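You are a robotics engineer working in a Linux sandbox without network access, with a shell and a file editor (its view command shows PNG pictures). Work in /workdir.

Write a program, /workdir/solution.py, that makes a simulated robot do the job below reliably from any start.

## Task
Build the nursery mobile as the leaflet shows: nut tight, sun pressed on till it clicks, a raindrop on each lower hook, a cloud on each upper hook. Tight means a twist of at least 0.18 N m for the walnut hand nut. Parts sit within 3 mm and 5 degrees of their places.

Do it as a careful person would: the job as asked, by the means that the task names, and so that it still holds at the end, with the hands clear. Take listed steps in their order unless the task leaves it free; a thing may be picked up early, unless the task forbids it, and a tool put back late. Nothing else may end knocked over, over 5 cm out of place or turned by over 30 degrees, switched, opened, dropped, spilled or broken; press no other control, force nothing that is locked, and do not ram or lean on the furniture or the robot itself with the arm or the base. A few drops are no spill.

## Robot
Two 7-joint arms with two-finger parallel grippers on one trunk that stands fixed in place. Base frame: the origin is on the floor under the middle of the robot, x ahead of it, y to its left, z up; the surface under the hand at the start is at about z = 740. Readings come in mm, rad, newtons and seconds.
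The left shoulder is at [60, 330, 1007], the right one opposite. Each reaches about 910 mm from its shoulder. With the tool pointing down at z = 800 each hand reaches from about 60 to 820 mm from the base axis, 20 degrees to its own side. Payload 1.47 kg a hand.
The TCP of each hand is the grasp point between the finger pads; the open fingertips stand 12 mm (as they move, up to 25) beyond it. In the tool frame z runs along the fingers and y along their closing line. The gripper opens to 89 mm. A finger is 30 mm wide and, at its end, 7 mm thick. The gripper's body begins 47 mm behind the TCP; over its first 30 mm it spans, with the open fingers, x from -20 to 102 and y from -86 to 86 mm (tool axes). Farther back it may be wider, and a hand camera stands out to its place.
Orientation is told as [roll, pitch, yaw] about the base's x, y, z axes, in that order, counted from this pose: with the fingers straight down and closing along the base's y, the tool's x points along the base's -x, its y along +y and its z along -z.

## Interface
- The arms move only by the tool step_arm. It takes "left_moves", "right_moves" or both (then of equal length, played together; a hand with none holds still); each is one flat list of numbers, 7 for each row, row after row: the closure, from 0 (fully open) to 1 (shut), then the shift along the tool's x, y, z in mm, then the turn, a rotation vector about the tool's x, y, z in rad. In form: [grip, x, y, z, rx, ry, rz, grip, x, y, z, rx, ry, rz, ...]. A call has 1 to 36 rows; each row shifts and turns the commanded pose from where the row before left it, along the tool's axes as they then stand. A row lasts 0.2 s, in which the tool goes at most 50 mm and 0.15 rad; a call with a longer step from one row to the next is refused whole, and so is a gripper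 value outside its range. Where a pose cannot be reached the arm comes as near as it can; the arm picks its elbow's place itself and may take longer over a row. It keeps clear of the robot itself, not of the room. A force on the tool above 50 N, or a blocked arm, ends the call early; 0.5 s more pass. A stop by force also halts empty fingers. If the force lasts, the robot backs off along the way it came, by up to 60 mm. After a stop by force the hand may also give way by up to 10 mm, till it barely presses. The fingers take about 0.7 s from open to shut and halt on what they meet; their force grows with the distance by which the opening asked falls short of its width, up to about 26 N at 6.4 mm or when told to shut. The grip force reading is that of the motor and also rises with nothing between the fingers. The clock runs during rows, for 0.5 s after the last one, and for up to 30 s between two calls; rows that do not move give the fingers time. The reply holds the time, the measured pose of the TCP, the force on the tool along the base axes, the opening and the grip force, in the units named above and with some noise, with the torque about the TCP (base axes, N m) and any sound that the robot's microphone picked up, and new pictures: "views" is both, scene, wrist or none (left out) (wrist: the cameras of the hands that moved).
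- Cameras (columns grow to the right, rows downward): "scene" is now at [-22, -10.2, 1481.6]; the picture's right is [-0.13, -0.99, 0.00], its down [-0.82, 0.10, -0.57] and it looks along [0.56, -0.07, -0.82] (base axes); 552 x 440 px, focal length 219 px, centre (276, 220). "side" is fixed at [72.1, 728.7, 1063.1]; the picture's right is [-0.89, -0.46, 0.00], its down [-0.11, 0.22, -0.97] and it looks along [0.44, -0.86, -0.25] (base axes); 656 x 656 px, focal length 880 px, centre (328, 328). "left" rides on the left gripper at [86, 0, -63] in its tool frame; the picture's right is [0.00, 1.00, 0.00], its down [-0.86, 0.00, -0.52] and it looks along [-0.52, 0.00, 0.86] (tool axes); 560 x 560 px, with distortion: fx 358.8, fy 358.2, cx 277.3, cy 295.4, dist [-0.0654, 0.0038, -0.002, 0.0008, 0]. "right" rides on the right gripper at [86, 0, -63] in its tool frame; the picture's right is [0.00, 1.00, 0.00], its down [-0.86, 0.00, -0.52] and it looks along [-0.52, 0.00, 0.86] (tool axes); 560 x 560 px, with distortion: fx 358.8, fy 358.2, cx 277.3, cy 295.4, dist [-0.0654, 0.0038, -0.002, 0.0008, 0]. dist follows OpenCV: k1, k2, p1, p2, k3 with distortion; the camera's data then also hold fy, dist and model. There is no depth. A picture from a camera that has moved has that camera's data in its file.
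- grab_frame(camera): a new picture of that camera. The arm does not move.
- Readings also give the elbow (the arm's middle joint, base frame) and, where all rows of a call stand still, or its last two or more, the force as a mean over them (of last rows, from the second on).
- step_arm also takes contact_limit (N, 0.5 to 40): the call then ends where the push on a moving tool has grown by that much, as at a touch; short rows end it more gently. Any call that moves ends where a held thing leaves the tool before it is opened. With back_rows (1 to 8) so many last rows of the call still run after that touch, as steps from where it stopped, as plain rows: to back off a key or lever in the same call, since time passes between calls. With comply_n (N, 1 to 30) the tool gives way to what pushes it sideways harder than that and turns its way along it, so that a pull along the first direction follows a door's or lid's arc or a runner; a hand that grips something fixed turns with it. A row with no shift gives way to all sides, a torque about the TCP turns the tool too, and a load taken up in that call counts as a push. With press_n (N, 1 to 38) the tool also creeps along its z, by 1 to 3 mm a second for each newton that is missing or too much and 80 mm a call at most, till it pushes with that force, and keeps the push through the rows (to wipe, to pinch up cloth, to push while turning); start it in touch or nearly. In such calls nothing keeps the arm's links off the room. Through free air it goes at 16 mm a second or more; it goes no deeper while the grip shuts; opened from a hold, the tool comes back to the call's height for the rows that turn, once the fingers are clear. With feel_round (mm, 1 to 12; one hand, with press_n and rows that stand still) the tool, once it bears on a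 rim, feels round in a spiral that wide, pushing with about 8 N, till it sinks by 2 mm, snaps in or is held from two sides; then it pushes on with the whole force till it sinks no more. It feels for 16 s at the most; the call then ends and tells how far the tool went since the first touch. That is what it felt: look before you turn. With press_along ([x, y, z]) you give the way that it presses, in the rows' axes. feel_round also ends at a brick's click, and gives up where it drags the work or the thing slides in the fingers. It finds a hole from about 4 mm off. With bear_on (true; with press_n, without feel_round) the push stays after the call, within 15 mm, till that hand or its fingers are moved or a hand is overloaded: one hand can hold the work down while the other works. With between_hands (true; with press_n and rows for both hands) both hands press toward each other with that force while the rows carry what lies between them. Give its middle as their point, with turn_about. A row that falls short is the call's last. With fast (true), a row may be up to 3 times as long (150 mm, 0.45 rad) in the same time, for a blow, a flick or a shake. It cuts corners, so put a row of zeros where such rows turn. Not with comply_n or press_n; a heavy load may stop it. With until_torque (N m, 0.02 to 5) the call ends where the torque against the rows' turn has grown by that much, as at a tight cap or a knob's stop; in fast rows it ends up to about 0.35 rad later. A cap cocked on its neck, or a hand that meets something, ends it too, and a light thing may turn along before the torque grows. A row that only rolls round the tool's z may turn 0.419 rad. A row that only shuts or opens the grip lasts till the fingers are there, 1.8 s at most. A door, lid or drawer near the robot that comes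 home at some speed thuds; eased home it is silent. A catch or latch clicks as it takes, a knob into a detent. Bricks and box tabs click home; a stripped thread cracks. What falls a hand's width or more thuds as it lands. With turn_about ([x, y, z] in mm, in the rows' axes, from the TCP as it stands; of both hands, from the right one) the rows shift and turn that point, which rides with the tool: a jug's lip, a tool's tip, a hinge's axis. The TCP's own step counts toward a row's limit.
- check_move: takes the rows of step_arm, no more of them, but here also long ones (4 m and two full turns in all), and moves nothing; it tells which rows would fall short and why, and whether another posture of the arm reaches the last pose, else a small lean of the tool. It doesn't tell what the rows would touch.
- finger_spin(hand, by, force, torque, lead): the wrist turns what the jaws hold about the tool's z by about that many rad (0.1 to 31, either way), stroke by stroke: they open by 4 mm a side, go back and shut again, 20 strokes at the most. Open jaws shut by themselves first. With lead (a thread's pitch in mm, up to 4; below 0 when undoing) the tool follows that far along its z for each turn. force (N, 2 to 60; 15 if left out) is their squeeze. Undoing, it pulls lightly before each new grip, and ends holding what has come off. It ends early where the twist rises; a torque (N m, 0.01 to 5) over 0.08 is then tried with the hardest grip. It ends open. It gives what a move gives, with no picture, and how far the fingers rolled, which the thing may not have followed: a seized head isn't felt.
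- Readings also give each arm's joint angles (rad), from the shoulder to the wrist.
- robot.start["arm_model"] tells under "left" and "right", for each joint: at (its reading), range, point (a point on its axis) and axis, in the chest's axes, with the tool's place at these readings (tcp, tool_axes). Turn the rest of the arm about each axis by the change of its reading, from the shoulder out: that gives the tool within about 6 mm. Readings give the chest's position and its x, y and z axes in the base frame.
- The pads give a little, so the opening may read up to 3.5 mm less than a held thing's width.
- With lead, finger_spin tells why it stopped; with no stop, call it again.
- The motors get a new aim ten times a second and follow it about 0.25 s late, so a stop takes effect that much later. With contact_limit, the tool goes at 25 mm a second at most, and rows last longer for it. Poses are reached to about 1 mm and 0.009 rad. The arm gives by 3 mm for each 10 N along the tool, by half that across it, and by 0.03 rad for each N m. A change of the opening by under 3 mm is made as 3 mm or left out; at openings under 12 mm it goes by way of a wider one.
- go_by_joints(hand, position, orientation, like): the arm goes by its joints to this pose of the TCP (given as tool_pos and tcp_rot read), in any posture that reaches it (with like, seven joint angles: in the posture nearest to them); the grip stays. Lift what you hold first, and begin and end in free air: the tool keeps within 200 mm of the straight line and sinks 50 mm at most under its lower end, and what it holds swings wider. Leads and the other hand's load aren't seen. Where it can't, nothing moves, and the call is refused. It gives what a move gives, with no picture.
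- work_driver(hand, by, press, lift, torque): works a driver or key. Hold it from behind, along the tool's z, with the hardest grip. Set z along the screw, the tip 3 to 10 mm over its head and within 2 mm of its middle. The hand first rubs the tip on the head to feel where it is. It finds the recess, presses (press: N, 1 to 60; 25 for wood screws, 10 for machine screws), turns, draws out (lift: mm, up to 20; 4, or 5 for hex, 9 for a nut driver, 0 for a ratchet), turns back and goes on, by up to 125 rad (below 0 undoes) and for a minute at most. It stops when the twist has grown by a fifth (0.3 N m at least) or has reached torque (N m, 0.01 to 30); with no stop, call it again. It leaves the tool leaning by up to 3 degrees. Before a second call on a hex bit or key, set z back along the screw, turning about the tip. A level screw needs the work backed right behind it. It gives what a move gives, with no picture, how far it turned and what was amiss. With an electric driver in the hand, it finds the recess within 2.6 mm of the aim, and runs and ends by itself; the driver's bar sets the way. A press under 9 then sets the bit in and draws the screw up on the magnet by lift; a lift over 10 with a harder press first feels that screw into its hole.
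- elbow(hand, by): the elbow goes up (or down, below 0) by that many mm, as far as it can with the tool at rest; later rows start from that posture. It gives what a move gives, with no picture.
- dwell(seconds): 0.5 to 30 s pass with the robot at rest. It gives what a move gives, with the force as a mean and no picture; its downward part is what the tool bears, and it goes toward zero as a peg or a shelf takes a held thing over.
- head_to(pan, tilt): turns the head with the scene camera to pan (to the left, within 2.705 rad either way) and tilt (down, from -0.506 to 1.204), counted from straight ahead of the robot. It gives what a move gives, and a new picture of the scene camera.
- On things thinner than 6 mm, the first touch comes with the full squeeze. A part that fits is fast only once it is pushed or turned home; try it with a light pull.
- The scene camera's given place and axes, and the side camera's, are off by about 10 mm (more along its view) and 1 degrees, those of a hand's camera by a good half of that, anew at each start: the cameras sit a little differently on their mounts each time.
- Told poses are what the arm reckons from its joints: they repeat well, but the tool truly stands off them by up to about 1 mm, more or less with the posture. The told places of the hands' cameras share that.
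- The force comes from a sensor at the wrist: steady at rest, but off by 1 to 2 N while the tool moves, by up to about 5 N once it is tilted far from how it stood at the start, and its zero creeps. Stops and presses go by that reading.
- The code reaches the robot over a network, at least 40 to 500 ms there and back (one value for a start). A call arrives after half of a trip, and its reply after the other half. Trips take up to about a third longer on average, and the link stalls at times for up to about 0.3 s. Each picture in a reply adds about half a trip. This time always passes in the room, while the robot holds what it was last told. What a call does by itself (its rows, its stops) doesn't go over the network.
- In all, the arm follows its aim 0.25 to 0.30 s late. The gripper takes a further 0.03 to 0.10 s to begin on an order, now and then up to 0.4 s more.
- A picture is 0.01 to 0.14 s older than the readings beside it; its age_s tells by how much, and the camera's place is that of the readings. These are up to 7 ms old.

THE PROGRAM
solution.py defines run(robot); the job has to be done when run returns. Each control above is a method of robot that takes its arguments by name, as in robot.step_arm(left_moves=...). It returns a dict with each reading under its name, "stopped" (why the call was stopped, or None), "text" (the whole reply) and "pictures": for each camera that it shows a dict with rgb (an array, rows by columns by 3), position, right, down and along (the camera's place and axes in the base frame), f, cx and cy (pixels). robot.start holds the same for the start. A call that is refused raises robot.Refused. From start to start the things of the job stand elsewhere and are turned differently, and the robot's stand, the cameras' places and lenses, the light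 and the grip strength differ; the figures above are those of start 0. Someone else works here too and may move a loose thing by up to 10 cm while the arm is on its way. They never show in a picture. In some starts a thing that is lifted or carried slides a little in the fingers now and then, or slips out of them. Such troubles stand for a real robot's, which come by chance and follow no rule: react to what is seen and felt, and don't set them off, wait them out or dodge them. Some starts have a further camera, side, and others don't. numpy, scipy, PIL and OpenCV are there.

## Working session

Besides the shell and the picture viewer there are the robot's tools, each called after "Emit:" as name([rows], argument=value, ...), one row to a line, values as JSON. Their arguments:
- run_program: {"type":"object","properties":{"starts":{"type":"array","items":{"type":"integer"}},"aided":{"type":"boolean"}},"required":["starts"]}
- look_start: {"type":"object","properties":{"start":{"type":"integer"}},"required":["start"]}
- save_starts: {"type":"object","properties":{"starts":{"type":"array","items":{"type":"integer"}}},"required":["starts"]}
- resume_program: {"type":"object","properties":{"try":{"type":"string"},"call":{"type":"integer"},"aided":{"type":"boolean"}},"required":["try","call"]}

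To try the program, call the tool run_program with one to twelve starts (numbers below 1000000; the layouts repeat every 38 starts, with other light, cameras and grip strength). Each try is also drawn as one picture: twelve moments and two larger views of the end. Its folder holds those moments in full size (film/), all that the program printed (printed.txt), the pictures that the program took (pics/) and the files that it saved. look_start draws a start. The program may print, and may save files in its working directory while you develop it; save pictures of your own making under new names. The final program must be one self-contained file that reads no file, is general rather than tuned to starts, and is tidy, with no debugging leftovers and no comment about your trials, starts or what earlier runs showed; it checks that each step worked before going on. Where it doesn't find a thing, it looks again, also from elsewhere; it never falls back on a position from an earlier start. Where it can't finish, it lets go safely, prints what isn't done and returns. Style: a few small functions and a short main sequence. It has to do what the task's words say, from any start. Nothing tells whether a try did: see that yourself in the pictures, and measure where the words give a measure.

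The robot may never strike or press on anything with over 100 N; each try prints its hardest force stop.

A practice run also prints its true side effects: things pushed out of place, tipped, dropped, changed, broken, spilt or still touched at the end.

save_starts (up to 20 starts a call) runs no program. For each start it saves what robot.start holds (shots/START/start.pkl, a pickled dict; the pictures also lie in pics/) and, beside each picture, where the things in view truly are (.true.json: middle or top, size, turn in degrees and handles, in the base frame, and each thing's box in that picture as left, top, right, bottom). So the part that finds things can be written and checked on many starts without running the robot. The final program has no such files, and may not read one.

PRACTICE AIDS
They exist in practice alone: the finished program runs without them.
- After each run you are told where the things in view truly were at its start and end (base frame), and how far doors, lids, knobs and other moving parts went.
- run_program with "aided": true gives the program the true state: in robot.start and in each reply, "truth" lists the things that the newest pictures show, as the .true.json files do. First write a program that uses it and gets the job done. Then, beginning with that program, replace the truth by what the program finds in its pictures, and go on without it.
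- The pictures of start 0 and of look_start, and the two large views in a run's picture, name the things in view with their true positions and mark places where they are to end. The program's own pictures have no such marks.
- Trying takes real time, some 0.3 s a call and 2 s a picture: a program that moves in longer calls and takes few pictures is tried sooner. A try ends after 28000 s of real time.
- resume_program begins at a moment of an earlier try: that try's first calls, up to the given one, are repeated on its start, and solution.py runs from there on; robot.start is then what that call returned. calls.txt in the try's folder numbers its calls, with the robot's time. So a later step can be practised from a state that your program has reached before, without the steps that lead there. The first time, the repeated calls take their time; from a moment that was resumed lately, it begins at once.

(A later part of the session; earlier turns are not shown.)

```bash
cd /workdir; ls; cat runs/008_start0/printed.txt | cut -c1-400 | head -120
```

```text
__pycache__
ba0.py
cal0.pkl
cal0.py
cal1.py
cal2.py
cal2_cam.pkl
cal2_tool.pkl
cams.pkl
kin0.py
lib0.py
mont.py
pics
rect.py
runs
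shots
solution.py
src
start0
t1.py
t2.py
truth.py
v
vis0.py
jgo [ 400 -330 1080] [-0.3 -0.1 -0.6] [-2.86 -1.83  0.07  1.86  1.1   3.07  2.86] [ 1.33  2.97  2.24  0.21 -1.89 -1.16 -3.65] 5.0 None
jgo [ 578   99 1030] [-0.2 -0.3 -0.1] [ 0.42  0.31 -0.    1.46  0.    1.37 -2.75] [-0.    0.    0.   -0.   -0.    0.    0.01] 7.3 None
pre p [577.5  99.1 925.1] rot [0.003, -0.002, -0.021] F [ 0.2  0.2 -0.1] M [-0.04  0.05  0.01] gap 29.7 0.0 None ["left joints allow a turn about the tool's z of: [0.349, -6.283]"]
shut p [577.5  99.1 925.1] rot [0.003, -0.002, -0.021] F [0.  0.1 0.2] M [-0.03  0.02  0.01] gap 10.1 25.4 None ["left joints allow a turn about the tool's z of: [0.349, -6.283]"]
lift p [578.2  99.1 984.5] rot [0.003, -0.002, -0.021] F [ 0.1  0.1 -0.6] M [-0.02  0.   -0.01] gap 10.1 25.8 None ["left joints allow a turn about the tool's z of: [0.349, -6.283]"]
above p [459.3  -8.3 952.5] rot [0.005, -0.002, -0.026] F [ 0.5  0.5 -0.9] M [-0.09  0.08  0.  ] gap 10.1 26.2 None ["left joints allow a turn about the tool's z of: [0.524, -5.585]"]
in p [461.   -7.7 926.8] rot [-0.003, 0.002, -0.017] F [-0.3 -0.2  2.5] M [0.06 0.06 0.  ] gap 10.1 25.8 None ["left joints allow a turn about the tool's z of: [0.698, -5.585]"]
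press p [461.8  -8.4 926.8] rot [-0.005, 0.0, -0.019] F [-1.8  0.4  9.8] M [0.16 0.19 0.  ] gap 10.1 26.1 None ["left joints allow a turn about the tool's z of: [0.698, -5.585]"]
open p [461.7  -8.3 926.8] rot [-0.004, 0.0, -0.017] F [-0.2 -0.4  0. ] M [ 0.05 -0.02  0.  ] gap 30.1 0.1 None ["left joints allow a turn about the tool's z of: [0.698, -5.585]"]
jgo [562. 240. 920.] [-0.2  0.  -0.4] [ 0.07 -0.04  0.    2.48 -1.06  0.05 -2.03] [ 0.16  0.   -0.16 -0.01 -0.04  0.01  0.04] 33.0 None
STOP stopped in row 6 (left hand): the force on the tool changed by as much as was asked; the commanded pose now lies on the row's line, as far along as the tool got
teal pre p [560.2 239.9 770.6] rot [-0.002, -0.674, -0.003] F [ 0.3 -0.3 -0.5] M [ 0.03 -0.03  0.03] gap 72.1 0.1 None ["left joints allow a turn about the tool's z of: [3.316, -5.061]"]
teal shut p [560.5 239.7 773.4] rot [0.0, -0.681, -0.002] F [-0.4  0.9  5.2] M [ 0.01 -0.05  0.  ] gap 55.6 2.8 None ["left joints allow a turn about the tool's z of: [3.316, -5.061]"]
jgo [ 456.   -8. 1003.] [-0.2 -0.5  0.2] [ 0.85 -0.11  0.    2.25 -0.82  0.7  -1.73] [-0.03  0.    0.03 -0.    0.01 -0.   -0.01] 45.5 None
teal above p [ 455.8   -8.2 1003.2] rot [-0.002, -0.677, 0.0] F [-0.2  0.  -1.3] M [-0.01 -0.12  0.  ] gap 54.9 1.0 None ["left joints allow a turn about the tool's z of: [1.222, -4.712]"]
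teal mid p [455.7  -7.7 888.6] rot [-0.002, -0.677, 0.0] F [ 0.2 -0.2 -0.9] M [ 0.02 -0.06  0.03] gap 54.9 0.3 None ["left joints allow a turn about the tool's z of: [1.571, -4.363]"]
STOP stopped in row 20 (left hand): the held thing left the tool; the commanded pose is now the measured one
teal down p [455.8  -7.7 809.3] rot [-0.003, -0.686, 0.002] F [ 0.1 -0.4 -1.3] M [ 0.04 -0.08  0.03] gap 54.9 0.6 None ["left joints allow a turn about the tool's z of: [1.92, -4.014]"]
teal off p [395.8  -7.7 869.1] rot [0.003, -0.681, -0.005] F [-0.1  0.2 -1.3] M [-0.02 -0.12 -0.01] gap 69.6 0.1 None ["left joints allow a turn about the tool's z of: [1.745, -4.189]"]
jgo [385. 183. 873.] [ 0.1  0.2 -0.2] [ 0.42 -0.24 -0.    2.58 -0.    0.8  -1.96] [ 0.01  0.   -0.01  0.   -0.   -0.    0.  ] 64.2 None
cross pre p [385.3 183.5 772.6] rot [0.0, 0.002, 0.761] F [ 0.3  0.  -0.3] M [-0.02  0.06 -0.01] gap 45.5 0.1 None ["left joints allow a turn about the tool's z of: [1.047, -5.061]"]
cross shut p [385.  183.7 772.6] rot [-0.005, -0.003, 0.758] F [-0.3 -0.2  0. ] M [ 0.03 -0.03 -0.01] gap 33.9 26.0 None ["left joints allow a turn about the tool's z of: [1.047, -5.061]"]
jgo [460.  -8. 992.] [0.3 0.8 0.5] [ 0.7   0.17 -0.    1.77  0.    1.21 -1.68] [-0.02  0.    0.02 -0.   -0.01  0.01  0.  ] 75.7 None
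cross above p [460.3  -9.1 991.2] rot [-0.002, 0.005, 0.761] F [ 0.4  0.3 -0.6] M [-0.06  0.07 -0.01] gap 33.9 26.4 None ["left joints allow a turn about the tool's z of: [1.396, -4.712]"]
cross down p [459.6  -9.4 919.3] rot [-0.004, 0.0, 0.761] F [ 0.1 -0.5 -0.7] M [0.07 0.01 0.  ] gap 33.9 25.9 None ["left joints allow a turn about the tool's z of: [1.396, -4.887]"]
open p [459.6  -9.4 919.4] rot [-0.004, 0.0, 0.761] F [ 0.  -0.6 -0.1] M [0.08 0.01 0.  ] gap 45.8 0.0 None ["left joints allow a turn about the tool's z of: [1.396, -4.887]"]
off p [ 460.1   -8.2 1031.7] rot [0.004, -0.003, 0.761] F [ 0.3 -0.1 -0.2] M [ 0.02  0.06 -0.01] gap 45.8 0.1 None ["left joints allow a turn about the tool's z of: [1.396, -4.712]"]
```

```bash
cd /workdir; cat lib0.py kin0.py vis0.py
```

```text
import numpy as np, cv2, os, time, pickle
from scipy.spatial.transform import Rotation as Rot
R0=np.diag([-1.,1,-1])
def rot(rpy): return Rot.from_euler('xyz',rpy).as_matrix()@R0
def rpy(R): return Rot.from_matrix(R@R0).as_euler('xyz')
class Arm:
    def __init__(s,robot,side):
        s.robot,s.side=robot,side; s.read(robot.start); s.grip=0.
    def read(s,r):
        s.r=r; s.p=np.array(r[s.side+'_tool_pos'],float); s.R=rot(r[s.side+'_tcp_rot'])
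        s.F=np.array(r[s.side+'_wrist_force']); s.M=np.array(r[s.side+'_moment']); s.gap=r[s.side+'_finger_gap']; s.q=np.array(r[s.side+'_joint angles'])
        return r
    def rows(s,ways,step=45,turn=.14,grip=None):
        p,R=s.p,s.R; out=[]
        g=s.grip if grip is None else grip
        for p1,R1 in ways:
            p1=np.array(p1,float); R1=R if R1 is None else R1
            w=Rot.from_matrix(R.T@R1).as_rotvec()
            n=max(1,int(np.ceil(max(np.linalg.norm(p1-p)/step,np.linalg.norm(w)/turn))))
            d=(p1-p)/n
            for i in range(n):
                out.append([g,*(R.T@d),*(w/n)]); R=R@Rot.from_rotvec(w/n).as_matrix()
            p=p1
        return out
    def play(s,rows,**k):
        for i in range(0,len(rows),36):
            last=i+36>=len(rows)
            kk={a:b for a,b in k.items() if last or a!='views'}
            r=s.read(s.robot.step_arm(**{s.side+'_moves':[float(x) for row in rows[i:i+36] for x in row]},**kk))
            if r['stopped']: print('STOP',r['stopped']); break
        s.grip=rows[-1][0]
        return r
    def go(s,p,R=None,step=45,turn=.14,grip=None,**k):
        return s.play(s.rows([(p,R)],step,turn,grip),**k)
    def set(s,g,n=1,**k):
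        return s.play([[g,0,0,0,0,0,0]]*n,**k)
    def cam_pose(s,target,dist,R):
        along=R@np.array([-.519,0,.855])
        return np.array(target,float)-along*dist-R@np.array([86,0,-63.])
from kin0 import Kin
def jgo(s,p,R,pref=-.3):
    k=Kin(s.robot.start['arm_model'][s.side]) if not hasattr(s,'k') else s.k
    q=k.best(p,R,s.q,pref)
    try:
        r=s.read(s.robot.go_by_joints(hand=s.side,position=[float(v) for v in p],orientation=[float(v) for v in rpy(R)],like=[float(v) for v in q]))
    except s.robot.Refused as e:
        print('REFUSED',p,e); return
    print('jgo',np.round(p),np.round(s.p-p,1),np.round(q,2),np.round(s.q-q,2),r['time'],r['stopped'])
    return r
Arm.jgo=jgo
import numpy as np
from scipy.spatial.transform import Rotation as Rot
class Kin:
    def __init__(s,m,chest=(0,0,1007)):
        s.at=np.array(m['at']); s.lim=np.array(m['range']); s.pt=np.array(m['point'])+chest
        s.ax=np.array(m['axis']); s.ax/=np.linalg.norm(s.ax,axis=1)[:,None]
        s.tcp=np.array(m['tcp'])+chest; s.R=Rot.from_matrix(np.array(m['tool_axes']).T).as_matrix()
    def fk(s,q):
        R=np.eye(3);t=np.zeros(3);P=[];A=[]
        Rs=Rot.from_rotvec(s.ax*(q-s.at)[:,None]).as_matrix()
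        for i in range(7):
            P.append(R@s.pt[i]+t);A.append(R@s.ax[i])
            t=t+R@(s.pt[i]-Rs[i]@s.pt[i]);R=R@Rs[i]
        return R@s.tcp+t,R@s.R,np.array(P),np.array(A)
    def ik(s,p,R,q0,pref=None,iters=60):
        q=np.array(q0,float)
        for i in range(iters):
            p1,R1,P,A=s.fk(q)
            e=np.r_[(p-p1)/300,Rot.from_matrix(R@R1.T).as_rotvec()]
            J=np.vstack([np.cross(A,p1-P).T/300,A.T])
            Ji=J.T@np.linalg.inv(J@J.T+1e-4*np.eye(6))
            dq=Ji@e
            if pref is not None and i<iters-10:
                g=np.zeros(7); g[2]=pref-q[2]
                dq+=(np.eye(7)-Ji@J)@g*.5
            q=np.clip(q+dq/max(1,np.abs(dq).max()/.4),s.lim[:,0]+.02,s.lim[:,1]-.02)
        return q,np.linalg.norm(e)
    def best(s,p,R,qnow,pref=-.3):
        out=[]
        for q7 in (-2.5,-.8,.8,2.5):
            q,e=s.ik(np.array(p,float),R,[.7,-.2,-.2,2,0,1.4,q7],pref)
            out.append((e>1e-3,abs(q[6])>2.9,np.abs(q-qnow).sum(),q))
        return min(out,key=lambda o:o[:3])[3]
import numpy as np, cv2, pickle
from scipy.spatial.transform import Rotation as Rot
from scipy.optimize import least_squares
from scipy.ndimage import gaussian_filter1d
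np.set_printoptions(precision=2,suppress=True,linewidth=170)
NOM=Rot.from_euler('xyz',[-31.13,0,90],degrees=True).as_matrix()
class View:
    def __init__(s,l,mode='tool'):
        c=l['pic']; s.l=l; s.c=c; s.rgb=c['rgb']; s.gray=s.rgb.astype(np.float32).mean(2)
        s.p,s.R=l['p'],l['R']
        if mode=='cam':
            C=Rot.from_matrix(np.column_stack([c['right'],c['down'],c['along']])).as_matrix()
            s.R=C@NOM.T; s.p=c['position']-s.R@[86,0,-63]
        s.mount(np.zeros(6))
    def mount(s,m):
        s.o=s.p+s.R@(np.array([86,0,-63])+m[:3]); s.C=s.R@Rot.from_rotvec(np.asarray(m[3:6])/100).as_matrix()@NOM
        return s
    def px(s,X):
        c=s.c; Y=(X-s.o)@s.C; x,y=Y[...,0]/Y[...,2],Y[...,1]/Y[...,2]
        k1,k2,p1,p2,k3=c['dist']; r=x*x+y*y; g=1+r*(k1+r*(k2+r*k3))
        return np.stack([c['cx']+c['f']*(x*g+2*p1*x*y+p2*(r+2*x*x)),c['cy']+c['fy']*(y*g+p1*(r+2*y*y)+2*p2*x*y)],-1)
    def ray(s,uv):
        c=s.c;K=np.array([[c['f'],0,c['cx']],[0,c['fy'],c['cy']],[0,0,1]])
        p=cv2.undistortPointsIter(np.asarray(uv,float).reshape(-1,1,2),K,c['dist'],None,None,(3,30,1e-9)).reshape(-1,2)
        return np.c_[p,np.ones(len(p))]@s.C.T
    def at(s,uv,z):
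        d=s.ray(uv); return s.o+d*((z-s.o[2])/d[:,2:])
def sample(img,uv):
    u=uv.reshape(uv.shape[0],-1,2).astype(np.float32)
    return cv2.remap(img,u,None,cv2.INTER_LINEAR,borderMode=cv2.BORDER_REPLICATE).reshape(uv.shape[:-1])
def edges(img,S,reach,ridge=0):
    mid=S.mean(1); t=S[:,1]-S[:,0]; n=np.c_[-t[:,1],t[:,0]]/np.linalg.norm(t,axis=1)[:,None]
    d=np.arange(-reach-3,reach+3.01,.25)
    prof=sum(sample(img,(mid+k*t)[:,None]+d[:,None]*n[:,None]) for k in(-.4,0,.4))/3
    g=gaussian_filter1d(prof,3.,axis=1,order=1)*4 if not ridge else -gaussian_filter1d(prof,ridge*4,axis=1,order=2)*16*ridge**2
    i=np.argmax((g*np.exp(-.5*(d/reach)**2))[:,12:-12],1)+12; k=np.arange(len(i))
    for _ in range(3): i=np.clip(i+np.argmax(np.c_[g[k,i-1],g[k,i],g[k,i+1]],1)-1,1,len(d)-2)
    a,b,c=g[k,i-1],g[k,i],g[k,i+1]
    off=d[i]+.25*np.clip(.5*(a-c)/np.minimum(a-2*b+c,-1e-6),-1,1)
    ok=(mid>2).all(1)&(mid<557).all(1)
    return mid+off[:,None]*n,n,np.where(ok,b,0)
def fit(x,model,reaches=(8,4,2,1.5),need=6,prior=None,show=None):
    x=np.array(x,float)
    for reach in reaches:
        E=[edges(img,S,reach) for img,S in model(x)]
        P,N,W=[np.concatenate(a) for a in zip(*E)]; w=W>need
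        def res(x):
            r=((np.concatenate([S.mean(1) for _,S in model(x)])-P)*N).sum(1)[w]
            return r if prior is None else np.r_[r,prior(x)]
        r=least_squares(res,x,loss='cauchy',f_scale=reach/4); x=r.x
    return x,r
def seg(a,b,n,m=.1):
    t=np.linspace(m,1-m,n+1)[:,None]; P=np.array(a)*(1-t)+np.array(b)*t
    return np.stack([P[:-1],P[1:]],1)
def square(w,n=4):
    c=np.array([[1,1,0],[-1,1,0],[-1,-1,0],[1,-1,0],[1,1,0]])*w/2
    return np.concatenate([seg(c[i],c[i+1],n) for i in range(4)])
def circle(r,n=36):
    a=np.linspace(0,2*np.pi,n+1); P=np.c_[np.cos(a),np.sin(a),0*a]*r/np.cos(np.pi/n)
    return np.stack([P[:-1],P[1:]],1)
def Rz(a): return Rot.from_rotvec([0,0,a]).as_matrix()
def draw(v,Ss,f=4,box=None,pad=20):
    if box is None:
        A=np.concatenate([S.reshape(-1,2) for S in Ss]); box=[max(0,int(A[:,0].min()-pad)),max(0,int(A[:,1].min()-pad)),min(560,int(A[:,0].max()+pad)),min(560,int(A[:,1].max()+pad))]
    im=cv2.resize(np.ascontiguousarray(v.rgb[box[1]:box[3],box[0]:box[2],::-1]),None,fx=f,fy=f,interpolation=cv2.INTER_CUBIC)
    for S in Ss:
        for a,b in ((S-box[:2]+.5)*f-.5): cv2.line(im,tuple(int(t*16) for t in a),tuple(int(t*16) for t in b),(0,255,0),1,cv2.LINE_AA,4)
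    return im
```

```bash
cd /workdir; cat cal2.py rect.py mont.py truth.py solution.py
```

```text
from vis0 import *
from mont import mont
from truth import load
import sys
def finger(gap,G):
    a,zt,t1,b,zb,t2,pz,py,fx,g0,L,cx,cy,cz,cr,pe=G
    z=25-L+np.sqrt(L**2-(gap/2-g0)**2)
    S=[seg([a,2.5,zt],[a,6.5,zt],3),seg([a,t1,zt-1],[a,t1,zt-(14 if gap>30 else 9)],5),
       seg([13,py,pz],[-12,py,pz],6)[:,::-1],seg([fx,py,pz-3],[fx,py,pz-36],8)[:,::-1]]
    if gap<50: S+=[seg([b,t2,zb-2],[b,t2,zb-20],5)]
    if gap<30: S+=[seg([b,t2-3,zb],[b,t2-.7,zb],2),seg([fx,2,pe],[fx,.3,pe],1)]
    if gap<10: S=S[:2]+S[4:6]
    if gap<50:
        t=np.linspace(.9,1.6,4); P=np.c_[cx+0*t,cy+cr*np.sin(t),cz+cr*np.cos(t)]
        #S+=[np.stack([P[:-1],P[1:]],1)]
    S=np.concatenate(S)+[0,gap/2,z]
    return np.concatenate([S,S[:,::-1]*[1,-1,1]])[:,::-1]
G0=np.array([16,0,7,11,-11,13,-1,0,-15,9.,55,16,11,-47,6,-41])
if __name__=='__main__':
  mode=sys.argv[1]
  cams=pickle.load(open('cams.pkl','rb'))
  x0=list(G0)+[16.2,12.5]
  n0=len(x0); 
  for V,F,m,x in cams: x0+=list(m*[1,1,1,1,.2,1])
  n1=len(x0); vis=[]
  for k,(V,F,m,x) in enumerate(cams):
    V[:]=[View(v.l,mode) for v in V]
    T={t['name']:t['centre'] for t in load(k//2)}
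    # polish landmarks one by one with the landmark-calibrated mount
    Ls=[np.r_[x[6:9],-.025]]
    for nm in('large hook cross','small hook cross'): Ls.append(np.r_[T[nm][:2],759.5,-.025])
    x0+=list(np.concatenate(Ls))
    ok=[]
    for j,Lm in enumerate(Ls):
        for i,v in enumerate(V):
            S=v.mount(x).px(square(16.2 if j==0 else 12.5)@Rz(Lm[3]).T+Lm[:3])
            if S.min()>8 and S.max()<552 and (edges(v.gray,S,3)[2]>3).mean()>.9: ok.append((j,i))
    vis.append(ok)
  print([len(o) for o in vis])
  def one(x,k,fing=True):
    V,F,_,_=cams[k]; m=x[n0+6*k:n0+6*k+6]; Ls=x[n1+12*k:n1+12*k+12].reshape(3,4)
    out=[(V[i].gray,V[i].mount(m).px(square(x[n0-2+(j>0)])@Rz(Ls[j,3]).T+Ls[j,:3])) for j,i in vis[k]]
    return out+([(v.gray,v.mount(m).px(finger(v.l['gap'],x[:len(G0)]))) for v in F if v.l['gap']>10] if fing else [])
  x0=np.array(x0)
  for k in range(6): x0[n0+6*k:n0+6*k+6]=cams[k][3][:6]
  x,r=fit(x0,lambda x:sum([one(x,k,False) for k in range(6)],[]),(3,2,1.5),need=2.5,prior=lambda x:(x-x0)*.01)
  print('scene only',r.fun.std()); print(x[n0:n1].reshape(6,6)); print(x[n0-2:n0]);xs=x.copy()
  for k in range(6): x[n0+6*k:n0+6*k+6]=cams[k][2]
  x,r=fit(x,lambda x:sum([one(x,k)[len(vis[k]):] for k in range(6)],[]),(4,2),need=2.5,prior=lambda x:np.r_[(x-xs)*.01,(x-xs)[n0:n1]*np.tile([1,1,1,4,4,4],6)])
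  x,r=fit(x,lambda x:sum([one(x,k) for k in range(6)],[]),(3,2,1.5),need=2.5,prior=lambda x:(x-x0)*.01)
  print('joint',r.fun.std(),np.median(np.abs(r.fun))); print(x[n0:n1].reshape(6,6)); print(x[:n0]); print(x[n1:].reshape(6,12))
  G=x[:len(G0)]
  for k,(V,F,_,_) in enumerate(cams):
    m,r=fit(x[n0+6*k:n0+6*k+6],lambda m:[(v.gray,v.mount(m).px(finger(v.l['gap'],G))) for v in F if v.l['gap']>10],(2,1.5))
    print('fingers only, diff',m-x[n0+6*k:n0+6*k+6],r.fun.std().round(3),np.sqrt(np.diag(np.linalg.inv(r.jac.T@r.jac)))*r.fun.std())
  pickle.dump((G,x[n0:n1].reshape(6,6)),open(f'cal2_{mode}.pkl','wb'))
  mont([draw(v,[v.mount(m).px(finger(v.l['gap'],G))],3,[0,350,560,560]) for v in (F[-1],F[1],F[2])],'v/a.png',1)
from vis0 import *
from mont import mont
def rect(v,o,ex,ey,xr,yr,s=6,grid=10):
    X,Y=np.meshgrid(np.arange(xr[0],xr[1],1/s),np.arange(yr[1],yr[0],-1/s))
    uv=v.px(np.array(o)+X[...,None]*np.array(ex)+Y[...,None]*np.array(ey)).astype(np.float32)
    im=cv2.remap(np.ascontiguousarray(v.rgb[...,::-1]),uv,None,cv2.INTER_CUBIC); ov=im.copy()
    for x in range(int(np.ceil(xr[0]/grid))*grid,xr[1],grid):
        u=int((x-xr[0])*s); cv2.line(ov,(u,0),(u,9999),(0,255,0)); cv2.putText(im,str(x),(u+2,12),0,.45,(0,0,255),1)
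    for y in range(int(np.ceil(yr[0]/grid))*grid,yr[1],grid):
        u=int((yr[1]-y)*s); cv2.line(ov,(0,u),(9999,u),(0,255,0)); cv2.putText(im,str(y),(2,u-2),0,.45,(0,0,255),1)
    return cv2.addWeighted(im,.7,ov,.3,0)
def pack(ims,W=1800):
    x=y=h=0;pos=[]
    for i in ims:
        if x+i.shape[1]>W: x=0;y+=h+4;h=0
        pos.append((x,y));x+=i.shape[1]+4;h=max(h,i.shape[0])
    M=np.zeros((y+h,W,3),np.uint8)
    for (x,y),i in zip(pos,ims): M[y:y+i.shape[0],x:x+i.shape[1]]=i
    return M
if __name__=='__main__':
  G,M=pickle.load(open('cal2_tool.pkl','rb'))
  V=[View(l).mount(M[int(l['side']=='left')]) for l in pickle.load(open('runs/007_start0/log.pkl','rb'))]
  Z=[0,0,1];Y=[0.024,1,0];X=[1,-.024,0]
  ims=[rect(V[0],[578,99,0],Y,Z,(-20,20),(900,965),10),rect(V[2],[578,99,0],[.56,.83,0],Z,(-20,20),(900,965),10),rect(V[1],[578,99,0],Y,Z,(-35,35),(740,865),5),
   rect(V[8],[356,-166,0],Y,Z,(-30,30),(742,807),10),
   rect(V[3],[385,183.5,0],Y,Z,(-20,105),(740,775),10),rect(V[9],[341,-345,0],[.156,.99,0],Z,(-20,20),(735,810),7),
   rect(V[4],[385,183.5,761],Y,X,(-22,22),(-22,22),10),rect(V[6],[340,24,791],Y,X,(-16,16),(-16,16),10),rect(V[6],[282,45,757],Y,X,(-18,18),(-18,18),10),rect(V[1],[566,240,757],Y,X,(-35,35),(-35,35),6)]
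  cv2.imwrite('v/a.png',pack(ims))
  f=560/620
  P=lambda x,y:[559-(x%620)*f,559-(y%620)*f]
  print('wall/table',V[9].at([P(1700,1408),P(1859,1530)],740))
  print('leaflet foot',V[0].at([P(180,452),P(600,457)],747),V[8].at([P(985,1420)],747))
  print('board',V[7].at([P(5,1685)],747),V[9].at([P(1530,1430),P(1435,1850)],747),V[4].at([P(736,1190)],747),V[3].at([P(275,745)],747))
  from scipy.optimize import least_squares
  def tri(obs): return least_squares(lambda X:np.concatenate([v.px(X)-u for v,u in obs]),[700,150,900]).x
  print('leaflet top left',tri([(V[0],P(209,70)),(V[2],P(1268,49))]))
import sys,cv2,numpy as np
def mont(files,out,cols=3,size=None):
    ims=[cv2.imread(f) if isinstance(f,str) else f for f in files]
    if size: ims=[cv2.resize(i,(size,int(i.shape[0]*size/i.shape[1])),interpolation=cv2.INTER_AREA if size<i.shape[1] else cv2.INTER_CUBIC) for i in ims]
    h=max(i.shape[0] for i in ims);w=max(i.shape[1] for i in ims)
    rows=(len(ims)+cols-1)//cols
    M=np.zeros((rows*h,cols*w,3),np.uint8)
    for k,i in enumerate(ims):
        M[k//cols*h:k//cols*h+i.shape[0],k%cols*w:k%cols*w+i.shape[1]]=i
    cv2.imwrite(out,M)
if __name__=='__main__':
    mont(sys.argv[4:],sys.argv[1],int(sys.argv[2]),int(sys.argv[3]) or None)
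import json,glob,sys
def load(s):
    T={}
    for f in sorted(glob.glob(f'shots/{s}/pics/*.true.json')):
        for t in json.load(open(f))['things']:
            T[(t['name'],tuple(t['centre']))]=t
    return list(T.values())
if __name__=='__main__':
  for s in sys.argv[1:]:
    print('start',s)
    for t in sorted(load(s),key=lambda t:t['name']):
        print('   ',t['name'],t['centre'],t['size'],t['yaw'],t['tilt'],t['foot_top_z'],{k:v for k,v in t.items() if k not in('name','centre','size','yaw','tilt','foot_top_z','box')})
import os,sys,pickle
def run(robot):
    sys.path.insert(0,'/workdir')
    from lib0 import Arm,rot,np,Rot
    L,R=Arm(robot,'left'),Arm(robot,'right')
    log=[]
    def say(A,tag):
        r=A.r; print(tag,'p',A.p,'rot',r[A.side+'_tcp_rot'],'F',A.F,'M',A.M,'gap',A.gap,r[A.side+'_grasp_force'],r['stopped'],[l for l in r['text'].split('\n') if not l.startswith(('left_','right_','chest','head','time'))])
    def snap(A,tag):
        r=A.set(A.grip,2,views='wrist'); p=r['pictures'][A.side]; say(A,tag)
        log.append(dict(side=A.side,cam=A.side,pic=p,p=A.p.copy(),R=A.R.copy(),gap=A.gap,q=A.q.copy(),tag=tag))
        pickle.dump(log,open('log.pkl','wb'))
    def side(): robot.grab_frame(camera='side')
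    G=lambda gap:1-gap/89
    bx,by,ya=460.05,-8.1,-.024
    R.jgo([400,-330,1080],rot([0,0,-1.5]),0)
    Rv=rot([0,0,ya])
    L.jgo([578,99,1030],Rv,0); L.set(G(30)); L.go([578,99,925],Rv); L.go([578,99,925],Rv); snap(L,'pre')
    L.set(1); say(L,'shut')
    L.go([578,99,985],Rv,step=10); snap(L,'lift')
    L.go([bx,by,985],Rv,step=20); L.go([bx,by,952],Rv,step=20);L.go([bx,by,952],Rv); snap(L,'above');side()
    L.go([bx,by,926],Rv,step=2,contact_limit=4); snap(L,'in')
    L.set(1,4,press_n=10); say(L,'press')
    L.set(G(30)); say(L,'open'); L.go([bx,by,1030],Rv); side()
    # felt ring
    Rv=rot([0,-.68,0]); t=np.array([566,240,752.])-Rv@[8,0,17]
    L.jgo(t+[0,0,150],Rv,0); L.set(G(72)); L.go(t+[0,0,15],Rv); L.go(t,Rv,step=3,contact_limit=3); snap(L,'teal pre'); side()
    L.set(G(55)); snap(L,'teal shut')
    L.go(t+[0,0,240],Rv); t=np.array([bx,by,985.])-Rv@[8,0,17]; L.jgo(t,Rv,0); snap(L,'teal above')
    L.go(t-[0,0,115],Rv,step=10,contact_limit=3); say(L,'teal mid')
    L.go(t-[0,0,209],Rv,step=4,contact_limit=3); snap(L,'teal down'); side()
    L.set(G(70)); L.go(L.p+[-60,0,60],Rv); snap(L,'teal off'); L.go(L.p+[0,0,150],Rv)
    # large cross
    Rv=rot([0,0,ya+np.pi/4]); t=np.array([385,183.4,773.])
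    L.jgo(t+[0,0,100],Rv,0); L.set(G(46)); L.go(t+[0,0,15],Rv); L.go(t,Rv,step=3,contact_limit=3); snap(L,'cross pre')
    L.set(1); snap(L,'cross shut')
    L.go(t+[0,0,230],Rv); t=np.array([bx,by,992.]); L.jgo(t,Rv,0); L.go(t,Rv); snap(L,'cross above'); side()
    L.go(t-[0,0,74],Rv,step=2.5,contact_limit=4); snap(L,'cross down'); side()
    L.set(G(46)); say(L,'open'); L.go(t+[0,0,40],Rv); snap(L,'off'); side()
```

View /workdir/start0/pics/000_side.png

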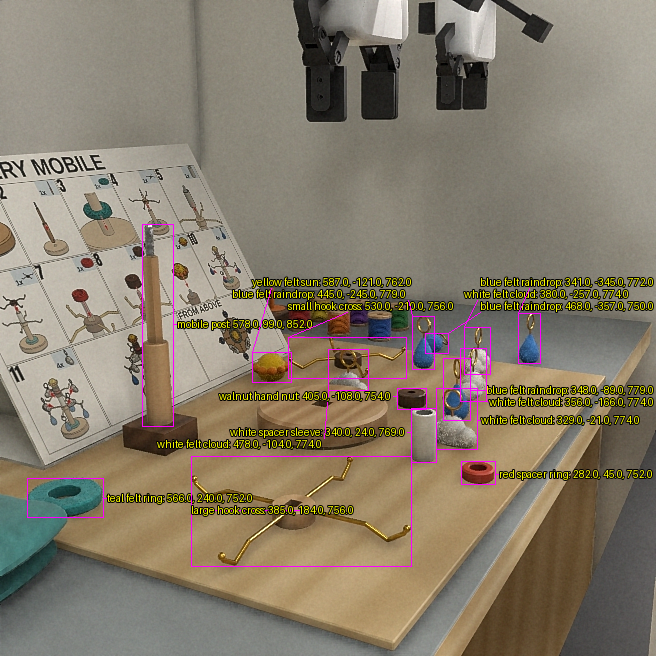

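View /workdir/start0/pics/000_scene.png

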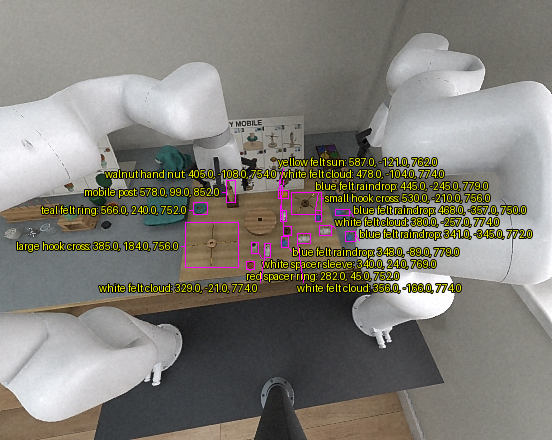

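```bash
cd /workdir; ls runs/008_start0 runs/008_start0/pics | head -80; python mont.py v/a.png 4 450 runs/008_start0/pics/*.png; python truth.py 0
```

```text
runs/008_start0:
calls.txt
film
film.png
log.pkl
pics
printed.txt
solution.py

runs/008_start0/pics:
000_left.json
000_left.png
000_right.json
000_right.png
000_scene.json
000_scene.png
000_side.json
000_side.png
007_left.json
007_left.png
011_left.json
011_left.png
016_left.json
016_left.png
017_side.json
017_side.png
020_left.json
020_left.png
025_side.json
025_side.png
031_left.json
031_left.png
032_side.json
032_side.png
034_left.json
034_left.png
038_left.json
038_left.png
042_left.json
042_left.png
044_side.json
044_side.png
047_left.json
047_left.png
055_left.json
055_left.png
057_left.json
057_left.png
062_left.json
062_left.png
064_side.json
064_side.png
067_left.json
067_left.png
068_side.json
068_side.png
071_left.json
071_left.png
072_side.json
072_side.png
start 0
    blue felt raindrop [348.0, -89.0, 779.0] [25.0, 25.0, 64.0] 128.0 0 [747.0, 811.0] {}
    blue felt raindrop [468.0, -357.0, 750.0] [25.0, 25.0, 64.0] 177.0 95 [729.0, 770.0] {}
    blue felt raindrop [445.0, -245.0, 779.0] [25.0, 25.0, 64.0] -19.0 0 [747.0, 811.0] {}
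    blue felt raindrop [341.0, -345.0, 772.0] [25.0, 25.0, 64.0] 81.0 0 [740.0, 804.0] {}
    large hook cross [385.0, 184.0, 756.0] [195.0, 195.0, 17.0] -91.0 0 [747.0, 764.0] {}
    mobile post [578.0, 99.0, 852.0] [24.0, 24.0, 207.0] -91.0 0 [749.0, 956.0] {}
    red spacer ring [282.0, 45.0, 752.0] [28.0, 28.0, 10.0] -136.0 0 [747.0, 757.0] {}
    small hook cross [530.0, -210.0, 756.0] [108.0, 108.0, 18.0] -91.0 0 [746.0, 765.0] {}
    teal felt ring [566.0, 240.0, 752.0] [58.0, 58.0, 10.0] -91.0 0 [747.0, 757.0] {}
    walnut hand nut [405.0, -108.0, 754.0] [30.0, 30.0, 14.0] 173.0 0 [747.0, 761.0] {}
    white felt cloud [356.0, -166.0, 774.0] [48.0, 22.0, 55.0] -91.0 0 [747.0, 802.0] {}
    white felt cloud [380.0, -257.0, 774.0] [48.0, 22.0, 55.0] -91.0 0 [747.0, 802.0] {}
    white felt cloud [329.0, -21.0, 774.0] [48.0, 22.0, 55.0] -9.0 0 [747.0, 802.0] {}
    white felt cloud [478.0, -104.0, 774.0] [48.0, 22.0, 55.0] 171.0 0 [747.0, 802.0] {}
    white spacer sleeve [340.0, 24.0, 769.0] [22.0, 22.0, 44.0] 79.0 0 [747.0, 791.0] {}
    yellow felt sun [587.0, -121.0, 762.0] [44.0, 44.0, 30.0] -91.0 0 [747.0, 777.0] {}
```

```bash
cd /workdir; P=runs/008_start0/pics; python mont.py v/a.png 4 480 $P/007_left.png $P/011_left.png $P/016_left.png $P/017_side.png $P/020_left.png $P/025_side.png $P/031_left.png $P/032_side.png $P/034_left.png $P/042_left.png $P/044_side.png $P/055_left.png $P/062_left.png $P/064_side.png $P/071_left.png $P/072_side.png
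```

```text
(no output)
```

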